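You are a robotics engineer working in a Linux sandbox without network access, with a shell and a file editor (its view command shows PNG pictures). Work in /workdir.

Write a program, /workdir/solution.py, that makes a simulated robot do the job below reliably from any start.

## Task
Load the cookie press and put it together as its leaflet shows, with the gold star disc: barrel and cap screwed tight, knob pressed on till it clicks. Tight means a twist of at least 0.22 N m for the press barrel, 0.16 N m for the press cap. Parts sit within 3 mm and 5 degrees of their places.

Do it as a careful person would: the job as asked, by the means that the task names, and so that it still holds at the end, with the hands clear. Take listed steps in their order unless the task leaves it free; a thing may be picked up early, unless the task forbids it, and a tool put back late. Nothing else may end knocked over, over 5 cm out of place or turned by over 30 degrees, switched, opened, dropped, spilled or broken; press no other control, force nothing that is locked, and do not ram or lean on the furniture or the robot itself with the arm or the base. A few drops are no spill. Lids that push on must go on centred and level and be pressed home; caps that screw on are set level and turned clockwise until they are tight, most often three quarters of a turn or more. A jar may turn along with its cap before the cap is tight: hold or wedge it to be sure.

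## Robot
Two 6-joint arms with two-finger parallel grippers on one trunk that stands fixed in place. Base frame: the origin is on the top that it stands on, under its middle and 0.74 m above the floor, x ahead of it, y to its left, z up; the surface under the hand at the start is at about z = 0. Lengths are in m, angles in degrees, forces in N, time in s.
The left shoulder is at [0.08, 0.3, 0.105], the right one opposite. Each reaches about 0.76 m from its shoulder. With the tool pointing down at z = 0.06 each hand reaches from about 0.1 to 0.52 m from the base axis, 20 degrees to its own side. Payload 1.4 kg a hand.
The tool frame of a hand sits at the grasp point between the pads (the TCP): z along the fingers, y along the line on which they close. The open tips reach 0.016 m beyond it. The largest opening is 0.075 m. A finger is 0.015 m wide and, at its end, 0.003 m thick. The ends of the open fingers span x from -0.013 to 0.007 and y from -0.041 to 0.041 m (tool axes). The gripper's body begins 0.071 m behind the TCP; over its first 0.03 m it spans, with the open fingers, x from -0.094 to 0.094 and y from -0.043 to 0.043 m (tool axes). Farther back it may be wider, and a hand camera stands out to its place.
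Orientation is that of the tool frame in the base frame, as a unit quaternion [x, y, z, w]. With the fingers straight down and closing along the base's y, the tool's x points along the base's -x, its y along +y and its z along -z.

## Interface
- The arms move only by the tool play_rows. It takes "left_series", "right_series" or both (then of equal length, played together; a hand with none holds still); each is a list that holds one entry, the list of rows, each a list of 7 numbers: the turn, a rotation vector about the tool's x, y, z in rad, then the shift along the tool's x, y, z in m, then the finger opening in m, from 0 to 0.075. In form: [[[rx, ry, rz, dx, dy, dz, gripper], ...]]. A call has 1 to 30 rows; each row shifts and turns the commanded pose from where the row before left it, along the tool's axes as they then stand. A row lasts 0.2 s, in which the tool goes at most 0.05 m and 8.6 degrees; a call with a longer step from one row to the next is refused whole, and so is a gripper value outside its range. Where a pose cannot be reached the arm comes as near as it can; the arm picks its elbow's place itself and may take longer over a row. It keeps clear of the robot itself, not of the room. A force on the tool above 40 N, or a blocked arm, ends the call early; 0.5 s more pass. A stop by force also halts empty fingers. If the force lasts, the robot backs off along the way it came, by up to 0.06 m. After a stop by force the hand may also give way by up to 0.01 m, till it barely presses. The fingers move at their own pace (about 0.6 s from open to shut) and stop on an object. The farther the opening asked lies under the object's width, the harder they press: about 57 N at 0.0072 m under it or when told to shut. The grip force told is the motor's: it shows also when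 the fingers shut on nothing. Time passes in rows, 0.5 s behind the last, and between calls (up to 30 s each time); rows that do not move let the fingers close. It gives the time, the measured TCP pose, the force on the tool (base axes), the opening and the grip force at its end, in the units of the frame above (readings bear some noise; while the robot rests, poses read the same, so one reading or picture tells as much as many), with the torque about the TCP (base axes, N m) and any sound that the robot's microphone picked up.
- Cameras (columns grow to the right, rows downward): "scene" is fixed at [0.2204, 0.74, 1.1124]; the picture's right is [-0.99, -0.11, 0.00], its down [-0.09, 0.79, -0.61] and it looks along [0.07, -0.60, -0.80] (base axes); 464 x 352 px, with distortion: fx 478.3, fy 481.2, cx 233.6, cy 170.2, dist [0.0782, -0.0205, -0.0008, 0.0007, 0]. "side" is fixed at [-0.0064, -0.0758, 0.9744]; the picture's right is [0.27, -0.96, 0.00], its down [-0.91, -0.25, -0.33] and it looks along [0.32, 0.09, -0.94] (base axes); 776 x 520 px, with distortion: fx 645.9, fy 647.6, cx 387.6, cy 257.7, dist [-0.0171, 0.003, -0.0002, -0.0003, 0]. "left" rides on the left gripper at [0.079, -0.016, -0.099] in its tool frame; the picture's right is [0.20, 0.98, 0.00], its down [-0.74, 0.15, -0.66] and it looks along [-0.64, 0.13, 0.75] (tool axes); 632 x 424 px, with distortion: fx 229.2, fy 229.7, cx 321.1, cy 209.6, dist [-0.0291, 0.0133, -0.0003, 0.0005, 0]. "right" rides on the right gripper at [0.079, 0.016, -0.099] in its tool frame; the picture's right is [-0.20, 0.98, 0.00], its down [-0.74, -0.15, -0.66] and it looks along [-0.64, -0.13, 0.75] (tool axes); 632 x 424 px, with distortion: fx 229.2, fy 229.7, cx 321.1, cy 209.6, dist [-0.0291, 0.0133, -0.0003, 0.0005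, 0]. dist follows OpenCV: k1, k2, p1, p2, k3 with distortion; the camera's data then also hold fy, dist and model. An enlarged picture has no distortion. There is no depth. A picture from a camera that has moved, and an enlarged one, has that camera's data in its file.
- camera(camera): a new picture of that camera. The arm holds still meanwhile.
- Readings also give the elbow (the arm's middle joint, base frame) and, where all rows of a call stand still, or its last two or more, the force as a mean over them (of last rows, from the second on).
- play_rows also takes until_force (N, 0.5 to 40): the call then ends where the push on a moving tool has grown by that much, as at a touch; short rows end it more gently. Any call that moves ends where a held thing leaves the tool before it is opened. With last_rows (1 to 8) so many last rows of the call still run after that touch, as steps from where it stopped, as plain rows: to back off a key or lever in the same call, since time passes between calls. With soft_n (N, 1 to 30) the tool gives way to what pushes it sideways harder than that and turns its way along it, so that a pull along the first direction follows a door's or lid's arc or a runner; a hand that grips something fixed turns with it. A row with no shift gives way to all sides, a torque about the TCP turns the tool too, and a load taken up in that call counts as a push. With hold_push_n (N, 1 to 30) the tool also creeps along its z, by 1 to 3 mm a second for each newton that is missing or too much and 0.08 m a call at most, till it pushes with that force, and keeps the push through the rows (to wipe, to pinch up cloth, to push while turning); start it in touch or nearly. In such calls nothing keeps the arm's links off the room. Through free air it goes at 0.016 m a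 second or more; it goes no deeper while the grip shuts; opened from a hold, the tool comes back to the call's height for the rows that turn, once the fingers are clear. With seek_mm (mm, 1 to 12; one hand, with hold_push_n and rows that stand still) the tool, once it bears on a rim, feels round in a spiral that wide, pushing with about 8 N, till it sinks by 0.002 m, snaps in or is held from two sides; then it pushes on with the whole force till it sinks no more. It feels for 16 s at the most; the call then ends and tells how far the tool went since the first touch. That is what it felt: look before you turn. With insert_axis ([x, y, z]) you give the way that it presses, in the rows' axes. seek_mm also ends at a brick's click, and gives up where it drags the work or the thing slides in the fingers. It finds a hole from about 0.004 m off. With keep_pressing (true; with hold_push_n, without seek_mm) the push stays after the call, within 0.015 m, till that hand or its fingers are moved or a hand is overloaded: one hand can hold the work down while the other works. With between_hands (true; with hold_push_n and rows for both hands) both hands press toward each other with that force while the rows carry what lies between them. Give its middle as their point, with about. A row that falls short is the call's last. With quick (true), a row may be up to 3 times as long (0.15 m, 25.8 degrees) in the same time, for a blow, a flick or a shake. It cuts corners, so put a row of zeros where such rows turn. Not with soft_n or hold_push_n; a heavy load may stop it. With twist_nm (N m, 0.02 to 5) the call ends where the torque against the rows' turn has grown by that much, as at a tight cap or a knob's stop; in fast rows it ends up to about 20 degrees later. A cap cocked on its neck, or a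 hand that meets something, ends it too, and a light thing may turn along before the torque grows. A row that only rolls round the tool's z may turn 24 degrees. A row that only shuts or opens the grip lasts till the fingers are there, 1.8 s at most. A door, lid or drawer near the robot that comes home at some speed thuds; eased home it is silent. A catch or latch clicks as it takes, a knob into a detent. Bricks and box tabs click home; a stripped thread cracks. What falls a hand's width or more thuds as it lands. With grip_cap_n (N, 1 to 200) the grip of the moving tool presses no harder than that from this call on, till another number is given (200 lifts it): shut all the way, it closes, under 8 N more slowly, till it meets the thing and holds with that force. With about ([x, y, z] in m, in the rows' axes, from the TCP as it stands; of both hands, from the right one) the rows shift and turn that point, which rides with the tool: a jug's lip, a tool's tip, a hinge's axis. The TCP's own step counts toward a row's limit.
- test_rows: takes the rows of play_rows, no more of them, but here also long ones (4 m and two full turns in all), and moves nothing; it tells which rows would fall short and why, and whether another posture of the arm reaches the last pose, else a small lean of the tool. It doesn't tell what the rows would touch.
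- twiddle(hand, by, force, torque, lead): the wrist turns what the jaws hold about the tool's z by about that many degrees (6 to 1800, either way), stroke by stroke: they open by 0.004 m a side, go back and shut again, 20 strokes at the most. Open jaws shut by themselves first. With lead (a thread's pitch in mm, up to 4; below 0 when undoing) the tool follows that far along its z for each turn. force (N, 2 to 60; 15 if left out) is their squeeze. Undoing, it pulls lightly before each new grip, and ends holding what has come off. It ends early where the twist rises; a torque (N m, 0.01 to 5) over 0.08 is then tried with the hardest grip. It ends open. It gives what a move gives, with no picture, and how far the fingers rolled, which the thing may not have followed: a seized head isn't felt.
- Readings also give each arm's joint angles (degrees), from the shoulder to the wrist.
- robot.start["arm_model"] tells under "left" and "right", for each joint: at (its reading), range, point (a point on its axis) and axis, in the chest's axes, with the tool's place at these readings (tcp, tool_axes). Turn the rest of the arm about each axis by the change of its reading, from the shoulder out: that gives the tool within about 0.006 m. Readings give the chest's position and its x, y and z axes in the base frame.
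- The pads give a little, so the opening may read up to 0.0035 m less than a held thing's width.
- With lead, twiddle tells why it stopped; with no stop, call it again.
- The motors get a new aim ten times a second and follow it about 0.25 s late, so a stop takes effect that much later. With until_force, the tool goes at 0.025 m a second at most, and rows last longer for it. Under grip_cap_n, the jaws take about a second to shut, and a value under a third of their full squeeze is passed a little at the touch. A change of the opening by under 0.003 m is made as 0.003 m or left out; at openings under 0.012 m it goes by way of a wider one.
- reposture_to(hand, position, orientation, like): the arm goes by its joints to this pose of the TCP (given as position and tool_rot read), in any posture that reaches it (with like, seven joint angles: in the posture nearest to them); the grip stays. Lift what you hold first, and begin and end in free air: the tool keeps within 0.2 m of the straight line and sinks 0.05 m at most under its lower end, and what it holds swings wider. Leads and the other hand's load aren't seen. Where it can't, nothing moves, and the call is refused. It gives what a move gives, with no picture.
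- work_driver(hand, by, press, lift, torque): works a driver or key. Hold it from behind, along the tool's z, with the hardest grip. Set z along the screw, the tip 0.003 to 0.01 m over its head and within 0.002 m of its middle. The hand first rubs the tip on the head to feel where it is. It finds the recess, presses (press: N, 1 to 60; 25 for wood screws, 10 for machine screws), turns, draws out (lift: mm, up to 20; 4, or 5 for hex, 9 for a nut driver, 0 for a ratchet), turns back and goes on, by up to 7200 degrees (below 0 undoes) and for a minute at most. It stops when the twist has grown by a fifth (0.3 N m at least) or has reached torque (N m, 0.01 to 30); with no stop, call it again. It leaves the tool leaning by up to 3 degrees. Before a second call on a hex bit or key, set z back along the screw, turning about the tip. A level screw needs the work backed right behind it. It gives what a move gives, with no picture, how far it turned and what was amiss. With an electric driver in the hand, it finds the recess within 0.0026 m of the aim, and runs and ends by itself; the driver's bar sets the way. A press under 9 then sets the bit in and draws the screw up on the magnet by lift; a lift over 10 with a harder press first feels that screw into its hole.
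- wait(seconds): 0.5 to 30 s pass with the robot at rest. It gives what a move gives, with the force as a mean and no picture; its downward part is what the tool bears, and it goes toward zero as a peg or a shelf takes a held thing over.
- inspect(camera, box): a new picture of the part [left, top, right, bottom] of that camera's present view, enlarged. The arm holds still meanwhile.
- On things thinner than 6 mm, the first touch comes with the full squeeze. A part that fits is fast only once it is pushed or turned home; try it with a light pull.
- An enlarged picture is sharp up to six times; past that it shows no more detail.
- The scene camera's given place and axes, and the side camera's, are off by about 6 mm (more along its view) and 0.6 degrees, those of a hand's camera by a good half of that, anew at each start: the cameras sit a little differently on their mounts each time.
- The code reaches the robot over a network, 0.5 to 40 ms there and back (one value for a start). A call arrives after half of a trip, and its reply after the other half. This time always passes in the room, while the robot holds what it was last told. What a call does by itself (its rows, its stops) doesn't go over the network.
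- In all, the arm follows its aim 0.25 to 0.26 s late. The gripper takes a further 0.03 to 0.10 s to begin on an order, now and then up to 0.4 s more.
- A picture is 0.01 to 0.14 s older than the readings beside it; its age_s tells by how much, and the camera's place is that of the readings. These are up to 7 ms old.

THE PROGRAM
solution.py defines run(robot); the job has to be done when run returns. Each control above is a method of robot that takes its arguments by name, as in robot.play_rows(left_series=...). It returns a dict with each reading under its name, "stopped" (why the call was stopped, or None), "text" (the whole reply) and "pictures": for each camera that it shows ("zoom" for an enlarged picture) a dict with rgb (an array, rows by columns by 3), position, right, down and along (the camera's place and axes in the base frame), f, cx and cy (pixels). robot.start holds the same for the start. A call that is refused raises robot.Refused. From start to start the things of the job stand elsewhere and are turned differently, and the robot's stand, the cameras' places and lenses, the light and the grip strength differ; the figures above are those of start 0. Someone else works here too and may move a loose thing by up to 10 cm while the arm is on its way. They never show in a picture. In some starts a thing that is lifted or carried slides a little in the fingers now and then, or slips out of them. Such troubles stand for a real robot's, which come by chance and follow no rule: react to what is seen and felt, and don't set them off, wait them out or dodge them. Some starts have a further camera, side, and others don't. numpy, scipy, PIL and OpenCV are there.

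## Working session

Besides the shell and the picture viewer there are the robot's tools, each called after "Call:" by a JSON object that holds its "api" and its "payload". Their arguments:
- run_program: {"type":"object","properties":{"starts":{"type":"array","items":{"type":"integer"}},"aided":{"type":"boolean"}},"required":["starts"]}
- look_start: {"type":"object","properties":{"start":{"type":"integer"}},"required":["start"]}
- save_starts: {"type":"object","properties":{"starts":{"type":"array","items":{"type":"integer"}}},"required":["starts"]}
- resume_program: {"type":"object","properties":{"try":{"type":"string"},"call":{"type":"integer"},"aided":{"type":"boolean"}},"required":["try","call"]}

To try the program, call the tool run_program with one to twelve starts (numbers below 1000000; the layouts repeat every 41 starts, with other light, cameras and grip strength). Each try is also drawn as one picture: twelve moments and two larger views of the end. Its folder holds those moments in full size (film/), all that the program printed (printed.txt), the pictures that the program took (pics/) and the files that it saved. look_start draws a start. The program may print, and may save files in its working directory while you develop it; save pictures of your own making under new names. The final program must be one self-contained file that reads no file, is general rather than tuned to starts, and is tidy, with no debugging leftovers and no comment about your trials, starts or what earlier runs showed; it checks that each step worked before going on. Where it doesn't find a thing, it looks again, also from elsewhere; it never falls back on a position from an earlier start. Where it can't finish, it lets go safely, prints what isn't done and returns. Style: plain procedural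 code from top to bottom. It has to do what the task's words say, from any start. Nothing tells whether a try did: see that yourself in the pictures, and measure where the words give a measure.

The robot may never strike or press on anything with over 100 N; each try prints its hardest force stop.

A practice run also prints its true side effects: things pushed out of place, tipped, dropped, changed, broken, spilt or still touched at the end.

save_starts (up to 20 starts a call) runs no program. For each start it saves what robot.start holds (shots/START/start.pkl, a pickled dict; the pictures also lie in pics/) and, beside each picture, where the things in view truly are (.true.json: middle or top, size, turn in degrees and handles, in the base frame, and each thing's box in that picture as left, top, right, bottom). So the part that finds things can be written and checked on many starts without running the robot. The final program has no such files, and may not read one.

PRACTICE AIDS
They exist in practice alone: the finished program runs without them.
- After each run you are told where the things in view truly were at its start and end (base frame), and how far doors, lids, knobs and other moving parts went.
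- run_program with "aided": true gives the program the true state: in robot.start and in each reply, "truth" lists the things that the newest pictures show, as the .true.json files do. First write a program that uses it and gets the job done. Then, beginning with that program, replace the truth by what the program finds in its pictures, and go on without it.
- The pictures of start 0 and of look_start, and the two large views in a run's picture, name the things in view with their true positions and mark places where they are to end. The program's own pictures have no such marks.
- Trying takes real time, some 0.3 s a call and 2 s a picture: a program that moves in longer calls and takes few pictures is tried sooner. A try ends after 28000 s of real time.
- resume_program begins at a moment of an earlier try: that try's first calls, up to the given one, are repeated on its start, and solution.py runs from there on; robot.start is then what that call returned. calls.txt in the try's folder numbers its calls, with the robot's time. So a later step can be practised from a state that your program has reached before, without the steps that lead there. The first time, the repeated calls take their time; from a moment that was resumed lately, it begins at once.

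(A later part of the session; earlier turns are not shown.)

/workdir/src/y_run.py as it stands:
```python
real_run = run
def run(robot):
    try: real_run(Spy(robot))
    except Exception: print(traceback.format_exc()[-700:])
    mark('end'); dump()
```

```bash
cd /workdir; cat mk.sh; wc -l src/*.py; cat src/a_arm.py src/b_sight.py
```

```text
cat src/[a-w]_*.py src/x_dev.py ${1:-src/y_run.py} > solution.py; python3 -m py_compile solution.py
  250 src/a_arm.py
  313 src/b_sight.py
  257 src/c_find.py
  217 src/d_plan.py
  260 src/e_act.py
  245 src/f_build.py
   93 src/g_knob.py
   89 src/h_run.py
   44 src/x_dev.py
    5 src/y_run.py
 1773 total
"""Load the cookie press and put it together.

Lengths are in mm and angles in degrees; a pose is a 4x4 matrix. A part's pose has its origin in
the middle of the face that ends up lowest, and its z along the part's axis.
"""
from functools import lru_cache

import cv2
import numpy as np
from numpy.linalg import inv, norm
from scipy.optimize import least_squares
from scipy.sparse.csgraph import dijkstra
from scipy.spatial.distance import cdist
from scipy.spatial.transform import Rotation

X, Y, Z = np.eye(3)
HANDS = ("right", "left")
SIDE = {"right": -1, "left": 1}

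job = {}      # the robot, its last reply, the leaflet, and what has been seen and fitted so far
arms = {}     # for each hand: joints, finger gap, arm error, camera mount and what it holds
places = {}   # the last known pose of each loose part


class Trouble(Exception):
    """A step did not work out."""


# ---------------------------------------------------------------- geometry

def unit(v):
    return v / (norm(v, axis=-1, keepdims=True) + 1e-12)


def sin(degrees):
    return np.sin(np.radians(degrees))


def cos(degrees):
    return np.cos(np.radians(degrees))


def atan(y, x):
    return np.degrees(np.arctan2(y, x))


def angle_between(a, b):
    return atan(norm(np.cross(a, b), axis=-1), np.sum(a * b, axis=-1))


def shift(offset):
    offset = np.asarray(offset, float)
    pose = np.tile(np.eye(4), offset.shape[:-1] + (1, 1))
    pose[..., :3, 3] = offset
    return pose


def spin(axis, degrees=1.0):
    """The turn about an axis; without an angle, the axis is a rotation vector."""
    vector = np.asarray(axis, float) * np.radians(degrees)[..., None]
    pose = shift(0 * vector)
    turns = Rotation.from_rotvec(vector.reshape(-1, 3)).as_matrix()
    pose[..., :3, :3] = turns.reshape(vector.shape + (3,))
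    return pose


def turn_of(pose):
    return Rotation.from_matrix(pose[..., :3, :3]).as_rotvec(degrees=True)


def swing(a, b):
    """The shortest turn that takes direction a to direction b."""
    return spin(unit(np.cross(a, b) + 1e-9 * X), angle_between(a, b))


def apply(pose, points):
    return points @ np.swapaxes(pose[..., :3, :3], -1, -2) + pose[..., None, :3, 3]


def origin(pose, height=0.0):
    return pose[..., :3, 3] + height * pose[..., :3, 2]


def axis_of(pose):
    return pose[..., :3, 2]


# ---------------------------------------------------------------- the arms

UPPER_ARM, FOREARM, FOREARM_BEND, WRIST_LINK = 264.0, 252.3, 13.76, 74.0
TOOL = np.array([44.0, 0.0, 166.3])
LOWEST = np.array([-148.0, -88.0, 2.0, -88.0, -88.0, -118.0])
HIGHEST = np.array([148.0, 118.0, 175.0, 88.0, 88.0, 118.0])
STIFFNESS = np.radians([80.0, 80.0, 80.0, 10.0, 10.0, 10.0])  # N m for each degree
# An arm's error: six joint offsets, the lean of its base about x and y, and a shift.
USUAL_ERROR = np.array([0.0, 0.45, 0.4, 0.0, 0.0, 0.0, 0.0, -1.0, 0.0, 0.0, 3.0])
ERROR_SPREAD = np.array([0.5, 0.4, 0.5, 3.0, 1.5, 1.5, 0.2, 0.3, 3.0, 3.0, 3.0])
MOUNT = {"left": shift([79.0, -16.0, -99.0]) @ spin([-34.37, -27.95, 74.70]),
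         "right": shift([79.0, 16.0, -99.0]) @ spin([-29.50, -36.26, 96.80])}


def base_of(hand):
    return np.array([60.0, 300.0 * SIDE[hand], 105.0])


def links(hand, joints):
    """The poses of upper arm, forearm, wrist link and tool, as the joints read."""
    q = np.moveaxis(np.asarray(joints, float), -1, 0)
    upper = shift(base_of(hand)) @ spin(Z, q[0]) @ shift(20 * X) @ spin(Y, q[1])
    fore = upper @ shift(UPPER_ARM * Z) @ spin(Y, q[2] - FOREARM_BEND)
    wrist = fore @ shift(FOREARM * Z) @ spin(Y, q[3] + FOREARM_BEND)
    tool = wrist @ shift(WRIST_LINK * Z) @ spin(X, q[4]) @ spin(Z, q[5]) @ shift(TOOL)
    return upper, fore, wrist, tool


def solve_joints(hand, tool):
    """The joints at which the tool reads this pose; NaN out of reach."""
    centre = origin(tool @ shift(-TOOL)) - base_of(hand)
    yaw = atan(centre[..., 1], centre[..., 0])
    along = axis_of(spin(Z, -yaw) @ tool)
    pitch = atan(along[..., 0], along[..., 2]) % 360
    side = -atan(along[..., 1], np.hypot(along[..., 0], along[..., 2]))
    rest = spin(X, -side) @ spin(Y, -pitch) @ spin(Z, -yaw) @ tool
    out = norm(centre[..., :2], axis=-1) - 20 - WRIST_LINK * sin(pitch)
    up = centre[..., 2] - WRIST_LINK * cos(pitch)
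    fold = (out ** 2 + up ** 2 - UPPER_ARM ** 2 - FOREARM ** 2) / (2 * UPPER_ARM * FOREARM)
    bend = np.degrees(np.arccos(np.where(abs(fold) < 1, fold, np.nan)))
    shoulder = atan(out, up) - atan(FOREARM * sin(bend), UPPER_ARM + FOREARM * fold)
    elbow = bend + FOREARM_BEND
    roll = atan(rest[..., 1, 0], rest[..., 0, 0])
    return np.stack([yaw, shoulder, elbow, pitch - shoulder - elbow, side, roll], axis=-1)


def joint_room(joints):
    """How far the nearest joint is from its limit."""
    return np.nan_to_num(np.minimum(joints - LOWEST, HIGHEST - joints), nan=-99).min(axis=-1)


def joint_error(joints, error):
    """The joints' offsets, and the sag of the wrist under the gripper's weight."""
    sag = np.zeros(np.shape(joints))
    sag[..., 3] = 0.95 * sin(joints[..., 1:4].sum(axis=-1))
    sag[..., 4] = -0.84 * sin(joints[..., 4])
    return error[:6] + sag


def base_error(hand, error):
    """The arm is zeroed in its rest pose, so there only the error's shift remains."""
    rest = shift([400.0, 300.0 * SIDE[hand], 120.0]) @ spin(Y, 180)
    joints = solve_joints(hand, rest)
    lean = spin([error[6], error[7], 0.0])
    reached = lean @ links(hand, joints + joint_error(joints, error))[3]
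    return shift(origin(rest) - origin(reached) + error[8:]) @ lean


def true_links(hand, joints, error=None):
    error = arms[hand]["error"] if error is None else error
    base = base_error(hand, error)
    return [base @ link for link in links(hand, joints + joint_error(joints, error))]


def tool_pose(hand):
    """Where the tool truly is."""
    return true_links(hand, arms[hand]["joints"])[3]


def joints_for(hand, tool):
    """The joint readings at which the tool truly has this pose."""
    error = arms[hand]["error"]
    joints = solve_joints(hand, inv(base_error(hand, error)) @ tool)
    return joints - joint_error(joints - error[:6], error)


def take_readings(reply):
    job["reply"] = reply
    for hand in HANDS:
        tool = shift(1000 * np.array(reply[hand + "_position"]))
        tool[:3, :3] = Rotation.from_quat(reply[hand + "_tool_rot"]).as_matrix()
        angles = posture(hand, np.delete(reply[hand + "_joint angles"], 2) - np.array([0, 0, 0, 0, 90, 0]))
        arms[hand]["joints"] = (angles + solve_joints(hand, tool)) / 2
        arms[hand]["gap"] = 1000 * reply[hand + "_finger_gap"]
    return reply


def play(hand, rows, **options):
    """Play rows; after a stop, or short of a row, the robot goes on from where it is."""
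    for first in range(0, len(rows), 30):
        series = [[row + [arms[hand]["opening"] / 1000] for row in rows[first:first + 30]]]
        reply = take_readings(job["robot"].play_rows(**{hand + "_series": series}, **options))
        if reply["stopped"] or "out of reach" in reply["text"]:
            arms[hand]["command"] = arms[hand]["joints"]
            return reply["stopped"] or "out of reach"
    return None


def drive(hand, path, step, **options):
    """Lead the command through these postures, evenly in joint space; what stopped it, or None."""
    rows = []
    for start, end in zip([arms[hand]["command"], *path], path):
        count = 1
        while True:
            poses = links(hand, np.linspace(start, end, count + 1))[3]
            moves = inv(poses[:-1]) @ poses[1:]
            excess = max(norm(origin(moves), axis=1).max() / step, norm(turn_of(moves), axis=1).max() / 8)
            if excess <= 1:
                break
            count = max(count + 1, int(count * excess))
        rows += np.c_[np.radians(turn_of(moves)), origin(moves) / 1000].tolist()
    arms[hand]["command"] = path[-1]
    return play(hand, rows, **options)


def set_fingers(hand, opening, force=200):
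    arms[hand]["opening"] = float(np.clip(opening, 0, 75))
    play(hand, [[0.0] * 6], grip_cap_n=force)
    play(hand, [[0.0] * 6] * 2)


def levers(hand, joints, point):
    """Each joint's torque for a unit force (N) and a unit torque (N m) at a point of the tool."""
    tool = true_links(hand, joints)[3]
    nudges = true_links(hand, joints + 0.01 * np.eye(6))[3] @ inv(tool)
    return np.c_[(apply(nudges, point[None])[:, 0] - point) / 1000, np.radians(turn_of(nudges))] / np.radians(0.01)


def pushing(hand, joints, point, force):
    """The command that makes the soft joints push with this force while they stand at these angles."""
    return joints + levers(hand, joints, point)[:, :3] @ force / STIFFNESS


def load_at(hand, point):
    """The force and torque that the tool exerts, from how far the joints trail their command."""
    joints = arms[hand]["joints"]
    likely = np.array([4.0, 4.0, 20.0, 0.15, 0.15, 1.0])
    slopes = levers(hand, joints, point) * likely / STIFFNESS[:, None]
    trail = arms[hand]["command"] - joints
    return likely * np.linalg.solve(slopes.T @ slopes + 0.1 * np.eye(6), slopes.T @ trail)


def strain(hand):
    """By how many degrees the joints trail their command; friction alone makes up to one."""
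    return abs(arms[hand]["command"] - arms[hand]["joints"]).max()


def relax(hand):
    """Take any push off the joints, so that the hand doesn't spring on when it lets go."""
    for _ in range(4):
        if strain(hand) < 0.7:
            break
        drive(hand, [arms[hand]["joints"]], 8)


# ---------------------------------------------------------------- the parts

# Sections through the round parts: radius, height, and whether that corner shows as an edge.
DISC = [(0, 0, 0), (22.8, 0, 1), (22.8, 4, 1), (0, 4, 0)]
DOUGH = [(0, 0, 0), (17.6, 0, 1), (19.5, 2, 1), (19.5, 22, 1), (17.6, 24, 1), (0, 24, 0)]
SECTIONS = {
    "foot": [(36, 0, 0), (40, 0, 1), (40, 2.9, 0), (41, 2.9, 1), (41, 7, 1), (29.8, 21.5, 0),
             (29.45, 34, 1), (25.95, 34, 1), (24.6, 32.6, 1), (24.6, 20, 1), (18.9, 20, 1),
             (18.9, 15.8, 1)],
    "gold disc": DISC, "silver disc": DISC, "black disc": DISC,
    "barrel": [(20.7, 0, 1), (23.8, 0, 1), (23.8, 11.3, 1), (26.5, 11.5, 1), (26.5, 22, 1),
               (23.5, 22, 1), (23.5, 93, 0), (23.8, 93, 1), (23.8, 105, 1), (22, 105, 1),
               (20.7, 103.7, 1), (20.7, 93, 1), (23.4, 93, 0), (23.4, 11.3, 0), (20.7, 11.3, 1)],
    "brown dough": DOUGH, "cream dough": DOUGH, "pink dough": DOUGH,
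    "plunger": [(0, 0, 0), (20, 0, 1), (20, 10.2, 1), (5.42, 10.2, 1), (5.42, 72, 1),
                (3.7, 72, 0), (3.7, 83, 1), (0, 83, 0)],
    "cap": [(24, 0, 1), (27.8, 0, 0), (28.45, 0.6, 1), (28.45, 15.2, 1), (27.8, 16, 1),
            (7.6, 16, 1), (6.06, 14.5, 1), (6.06, 11.6, 1), (7.6, 10, 1), (24, 10, 0)],
    "collar": [(7.6, 0, 1), (12.3, 0, 1), (13, 0.7, 1), (13, 13.3, 1), (12.3, 14, 1),
               (7.6, 14, 1), (6.1, 12.5, 1), (6.1, 1.5, 1)],
    "knob": [(4.1, 0, 1), (10.92, 0, 1), (10.92, 10.6, 1), (18.87, 15.4, 1), (18.87, 24.8, 1),
             (14.5, 28, 0), (8, 29.4, 0), (0, 30, 0), (0, 12, 0), (4.1, 12, 0)],
    "mouth": [(20.7, 0, 1), (23.8, 0, 1), (23.8, 12, 1), (22, 12, 1), (20.7, 10.7, 1)],
    "rod": [(0, 0, 0), (5.42, 0, 0), (5.42, 20, 1), (3.7, 20, 0), (3.7, 31, 1), (0, 31, 0)],
}
RADIUS = {name: max(r for r, z, edge in corners) for name, corners in SECTIONS.items()}
LENGTH = {name: max(z for r, z, edge in corners) for name, corners in SECTIONS.items()}

# The edges of a finger that the hand's camera sees, in the tool frame with y from the pad.
FINGER = np.array([(7.2, 21.9, -49.4), (7.4, 6.4, -12.8), (6.9, 1.9, 14.3), (6.2, -0.6, 14.6),
                   (-5.5, -0.8, 13.3), (-45.7, 1.4, -31.0)])


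def alone(name):
    """A shape lists parts on one axis, each with the height at which it begins."""
    return ((name, 0.0),)


def extent(shape):
    """The lowest and the highest point of a shape on its axis, and its radius."""
    return (min(height for name, height in shape),
            max(height + LENGTH[name] for name, height in shape),
            max(RADIUS[name] for name, height in shape))


def lowest_point(name, poses):
    corners = np.array(SECTIONS[name])
    upward = axis_of(poses)[..., 2:]
    drop = corners[:, 1] * upward - corners[:, 0] * np.sqrt(np.maximum(1 - upward ** 2, 0))
    return origin(poses)[..., 2] + drop.min(axis=-1)


@lru_cache(maxsize=50)
def solid_of(shape):
    """The inside of a shape, as a map over height and radius in quarters of a mm."""
    solid = np.zeros((1000, 200), np.uint8)
    for name, height in shape:
        corners = np.array(SECTIONS[name])[:, :2] + [0, height + 2]
        cv2.fillPoly(solid, [np.int32(corners * 64)], 1, shift=4)
    return cv2.erode(solid, np.ones((3, 3), np.uint8)) > 0


@lru_cache(maxsize=3000)
def contour(shape, out, up, step):
    """Points on a shape's rims and sides as seen from (out, 0, up): place, direction, visible."""
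    samples = []
    for name, height in shape:
        corners = np.array(SECTIONS[name], float) + [0, height, 0]
        for (r, z, edge), (dr, dz, _) in zip(corners, np.roll(corners, -1, axis=0) - corners):
            count = max(8, int(2 * np.pi * r / step)) if edge else 0
            for turn in (np.arange(count) + 0.5) * 360 / max(count, 1):
                samples.append((r, z, turn, 0, 1, 0, 1))
            if dz > 0.5 and r > 0:
                graze = (dz * r + dr * (up - z)) / (dz * max(out, 1e-3))
                turn = np.degrees(np.arccos(np.clip(graze, -1, 1)))
                count = max(1, int(np.hypot(dr, dz) / step))
                samples += [(r + share * dr, z + share * dz, sign * turn, dr, 0, dz, abs(graze) < 1)
                            for share in (np.arange(count) + 0.5) / count for sign in (1, -1)]
    r, z, turn, dr, around, dz, visible = np.array(samples).T
    c, s = cos(turn), sin(turn)
    points = np.c_[r * c, r * s, z]
    directions = unit(np.c_[dr * c - around * s, dr * s + around * c, dz])
    steps = np.r_[np.arange(0.7, 10, 0.7), np.arange(10, 110, 1.5)]
    rays = points[:, None] + unit([out, 0, up] - points)[:, None] * steps[:, None]
    row = np.clip(4 * rays[..., 2] + 8.5, 0, 999).astype(int)
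    column = np.clip(4 * norm(rays[..., :2], axis=-1) + 0.5, 0, 199).astype(int)
    return points, directions, (visible > 0) & ~solid_of(shape)[row, column].any(axis=1)


def facing(poses, eye):
    """The same poses, rolled about their axes so that x points to the eye's side."""
    seen = origin(inv(poses) @ eye)
    return poses @ spin(Z, atan(seen[..., 1], seen[..., 0])), norm(seen[..., :2], axis=-1), seen[..., 2]


# ---------------------------------------------------------------- pictures

WHOLE_VIEW = (0, 0, 632, 424)
FOCAL, CENTRE = 229.0, np.array([321.0, 210.0])
DIRECTIONS = 12


def eye_pose(hand):
    return tool_pose(hand) @ arms[hand]["mount"]


def project(picture, points):
    seen = apply(inv(picture["eye"]), points)
    return picture["centre"] + picture["focal"] * seen[..., :2] / np.maximum(seen[..., 2:], 1)


def pixel_values(image, pixels, outside):
    column, row = np.moveaxis(np.rint(pixels).astype(int), -1, 0)
    inside = (column >= 0) & (row >= 0) & (column < image.shape[1]) & (row < image.shape[0])
    return np.where(inside, image[row * inside, column * inside], outside)


def cover(picture, points):
    """Mark what lies behind the hull of these points as hidden."""
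    hull = cv2.convexHull(np.int32(np.clip(project(picture, points), -9999, 9999)))
    cv2.fillConvexPoly(picture["open"], hull, 0)
    cv2.polylines(picture["open"], [hull], True, 0, int(picture["focal"] / 100) + 2)


def take_picture(hand, box=WHOLE_VIEW):
    shot = job["robot"].inspect(camera=hand, box=[int(side) for side in box])["pictures"]["zoom"]
    rgb = np.float32(shot["rgb"])
    picture = {"hand": hand, "rgb": rgb, "tone": np.sqrt(rgb + 8), "eye": eye_pose(hand),
               "focal": shot["f"], "centre": np.array([shot["cx"], shot["cy"]]),
               "open": np.ones(rgb.shape[:2], np.uint8)}
    tool, half = tool_pose(hand), arms[hand]["gap"] / 2
    for side in (1, -1):
        for piece in ([*FINGER[1:5], (7.4, 0, -13), (-30, 6, -13), (-30, 0, -13)],
                      [*FINGER[:2], (7.4, 0, -13), (7, 0, -58), (-30, 6, -13), (-30, 0, -13),
                       (-94, 0, -58), (-94, 20, -58)]):
            cover(picture, apply(tool, (np.array(piece) + half * Y) * [1, side, 1]))
    cover(picture, apply(tool, np.array([(x, y, z) for x in (2, -94) for y in (-44, 44)
                                         for z in (-66, -90)])))
    return picture


def close_up(hand, point, radius):
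    """An enlarged picture of a ball about this point, or None where that is out of view."""
    seen = apply(inv(eye_pose(hand)), point[None])[0]
    middle = CENTRE + FOCAL * seen[:2] / max(seen[2], 1)
    if np.any(middle < 0) or np.any(middle > WHOLE_VIEW[2:]):
        return None
    half = max(FOCAL * radius * norm(seen) / seen[2] ** 2, 32)
    return take_picture(hand, np.clip(np.r_[middle - half, middle + half], 0, WHOLE_VIEW[2:] * 2))


def edge_distances(picture):
    """For each direction, a map of the distance to the nearest edge that runs that way."""
    if "distances" not in picture:
        tone = cv2.GaussianBlur(picture["tone"], (0, 0), 0.8 + picture["focal"] / 2000)
        slope = cv2.Sobel(tone, -1, 1, 0) + 1j * cv2.Sobel(tone, -1, 0, 1)
        slope = 100 * np.sqrt((slope ** 2).sum(axis=2))
        faint = max(40, 2.5 * np.median(abs(slope)))
        edges = cv2.Canny(np.int16(slope.real), np.int16(slope.imag), faint, 1.6 * faint,
                          L2gradient=True) > 0
        way = (np.angle(slope) / np.pi + 0.5) * DIRECTIONS
        maps = []
        for k in range(DIRECTIONS):
            along = abs((way - k + DIRECTIONS / 2) % DIRECTIONS - DIRECTIONS / 2) < 1.3
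            maps.append(cv2.distanceTransform(np.uint8(~(edges & along)), cv2.DIST_L2, 3))
        picture["distances"] = np.where(picture["open"] > 0, np.minimum(maps, 999), np.nan)
    return picture["distances"]


def edge_support(picture, points, directions, width):
    """How well the picture bears out an edge at each point: 0 to 1, NaN where it is hidden."""
    maps = edge_distances(picture)
    pixels = project(picture, points)
    step = project(picture, points + 0.5 * directions) - pixels
    way = np.rint(np.arctan2(step[..., 1], step[..., 0]) / np.pi * DIRECTIONS).astype(int)
    column, row = np.moveaxis(np.rint(pixels).astype(int), -1, 0)
    inside = (column >= 0) & (row >= 0) & (column < maps.shape[2]) & (row < maps.shape[1])
    distance = np.where(inside, maps[way % DIRECTIONS, row * inside, column * inside], np.nan)
    return 1 / (1 + (distance / width) ** 2)


def rate_poses(picture, shape, poses, width, step):
    """The share of a shape's contour that shows in the picture, for many poses at once."""
    low, high, radius = extent(shape)
    middle = (low + high) / 2
    poses, out, up = facing(poses, picture["eye"])
    away = 1.3 ** round(np.log(np.median(np.hypot(out, up - middle))) / np.log(1.3))
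    rises, which = np.unique(4 * np.rint(atan(up - middle, out) / 4), return_inverse=True)
    ratings = np.zeros(len(poses))
    for k, rise in enumerate(rises):
        points, directions, visible = contour(shape, away * cos(rise), middle + away * sin(rise), step)
        group = poses[which == k]
        support = edge_support(picture, apply(group, points[visible]),
                               directions[visible] @ np.swapaxes(group[:, :3, :3], 1, 2), width)
        ratings[which == k] = np.nan_to_num(support, nan=0.35).mean(axis=1)
    return ratings


def scatter(poses, pivot, count, distance, angle):
    """Random poses about these, turned about the point at the pivot's height on their axes."""
    poses = np.repeat(poses.reshape(-1, 4, 4), count, axis=0)
    noise = job["random"].normal(size=(2, len(poses), 3))
    noise[:, ::count] = 0
    return (shift(noise[0] * distance) @ poses @ shift(pivot * Z) @ spin(noise[1] * angle)
            @ shift(-pivot * Z))


def edge_equations(picture, points, directions, pivot, width):
    """Normal equations for the shift and turn that bring these edges onto the picture's."""
    pixels = project(picture, points)
    along = unit(project(picture, points + 0.1 * directions) - pixels)
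    across = np.c_[-along[:, 1], along[:, 0]]
    blur = round(max(0.9, width / 4), 1)
    if blur not in picture:
        picture[blur] = cv2.GaussianBlur(picture["tone"], (0, 0), blur)
    pace = max(0.5, blur / 2)
    reach = int((2.5 * width + 1) / pace) + 2
    offsets = pace * np.arange(-reach, reach + 1)
    tones = 0
    for aside in (-1.5 * blur, 0, 1.5 * blur):
        grid = np.float32((pixels + aside * along)[:, None] + offsets[:, None] * across[:, None])
        tones += cv2.remap(picture[blur], grid, None, cv2.INTER_LINEAR, None, cv2.BORDER_REPLICATE)
    contrast = norm(tones[:, 2:] - tones[:, :-2], axis=2) * blur / pace / 2.4
    before, here, after = contrast[:, :-2], contrast[:, 1:-1], contrast[:, 2:]
    offsets = offsets[2:-2] + pace / 2 * (before - after) / np.minimum(before - 2 * here + after, -1e-6)
    weights = ((here > before) & (here >= after)) * here ** 2 / (here ** 2 + 0.25)
    weights = weights * np.exp(-0.5 * (offsets / width) ** 2)
    best = np.arange(len(points)), weights.argmax(axis=1)
    in_view = pixel_values(picture["open"], pixels, 0)
    weight, offset = weights[best] * in_view, offsets[best] * (weights[best] > 0)
    pull = np.stack([((project(picture, points + 0.1 * way) - pixels) * across).sum(axis=1) * 10
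                     for way in (X, Y, Z)], axis=1)
    slopes = np.c_[pull, np.radians(np.cross(points - pivot, pull))]
    trust = weight / max(width, 2.0) ** 2
    return (slopes.T * trust) @ slopes, slopes.T @ (trust * offset), weight.sum(), in_view.sum()


def polish(picture, shape, pose, expected, spread, widths=(3, 2, 1.2, 1.2)):
    """Fit a shape to the picture's edges; spread tells how far it may lie from what is expected."""
    low, high, radius = extent(shape)
    middle = (low + high) / 2
    prior = np.diag(1 / np.repeat(spread, 3) ** 2)
    for width in widths:
        pose, out, up = facing(pose, picture["eye"])
        points, directions, visible = contour(shape, float(out), float(up), min(1.5, radius / 14))
        for _ in range(3):
            pivot = origin(pose, middle)
            matrix, vector, weight, in_view = edge_equations(
                picture, apply(pose, points[visible]), directions[visible] @ pose[:3, :3].T, pivot, width)
            astray = np.r_[pivot - origin(expected, middle), turn_of(swing(axis_of(expected), axis_of(pose)))]
            roll = np.r_[0, 0, 0, axis_of(pose)]
            step = np.linalg.solve(matrix + prior + 1e3 * np.outer(roll, roll), vector - prior @ astray)
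            pose = shift(pivot + step[:3]) @ spin(step[3:]) @ shift(-pivot) @ pose
    return pose, weight / max(in_view, 0.6 * visible.sum())


def fit_shape(picture, shape, guesses, spread):
    """The pose near these guesses that best explains the picture, and its rating from 0 to 1."""
    low, high, radius = extent(shape)
    middle = (low + high) / 2
    guesses = guesses.reshape(-1, 4, 4)
    scale = picture["focal"] / max(apply(inv(picture["eye"]), origin(guesses, middle))[0, 2], 30)
    size = np.hypot(radius, high - middle)
    distance, angle = spread
    poses = scatter(guesses, middle, 1500 // len(guesses), distance, angle)
    for _ in range(7):
        slack = max(distance, np.radians(angle) * size / 2)
        ratings = rate_poses(picture, shape, poses, max(1.2, slack * scale / 4), round(size / 7))
        poses = poses[np.argsort(-ratings)[:20]]
        best = poses[[0, 4, 12]]
        distance, angle = 0.6 * distance, 0.65 * angle
        poses = scatter(poses, middle, 30, distance, angle)
    if len(guesses) == 1:
        fits = [polish(picture, shape, pose, guesses[0], spread) for pose in (*best, guesses[0])]
    else:
        fits = [polish(picture, shape, pose, pose, spread) for pose in best]
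    return max(fits, key=lambda fit: fit[1])


def calibrate_mount(hand):
    """Find how the camera sits on the hand from the outlines of the fingers."""
    views = []
    for opening in (75, 30, 0):
        set_fingers(hand, opening)
        picture = take_picture(hand, (160, 130, 480, 344))
        picture["open"][:], picture["eye"] = 1, MOUNT[hand]
        points, directions = [], []
        for side in (1, -1):
            corners = (FINGER + arms[hand]["gap"] / 2 * Y) * [1, side, 1]
            for k, count in enumerate((16, 12, 2, 4 * (opening > 60), 16 * (opening > 15))):
                run = corners[k + 1] - corners[k]
                points += [corners[k] + (share + 0.5) / count * run for share in range(count)]
                directions += [unit(run)] * count
        views.append((picture, np.array(points), np.array(directions)))
    offsets = np.zeros((1, 3))
    for spread in (5, 2.5, 1.2, 0.6):
        offsets = np.repeat(offsets, 3000 // len(offsets), axis=0)
        offsets = offsets + spread * job["random"].normal(size=offsets.shape)
        support = sum(np.nansum(edge_support(picture, points - offsets[:, None], directions, 1 + spread),
                                axis=1) for picture, points, directions in views)
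        offsets = offsets[np.argsort(-support)[:20]]
    prior = np.diag(1 / np.repeat([3.5, 0.3], 3) ** 2)
    pivot, astray = origin(MOUNT[hand]), np.r_[offsets[0], 0, 0, 0]
    for width in np.repeat([4, 2, 1.2], 4):
        arms[hand]["mount"] = shift(pivot + astray[:3]) @ spin(astray[3:]) @ shift(-pivot) @ MOUNT[hand]
        matrix, vector = prior.copy(), -prior @ astray
        for picture, points, directions in views:
            picture["eye"] = arms[hand]["mount"]
            equations = edge_equations(picture, points, directions, pivot, width)
            matrix, vector = matrix + equations[0], vector - equations[1]
        astray += np.linalg.solve(matrix, vector)
```

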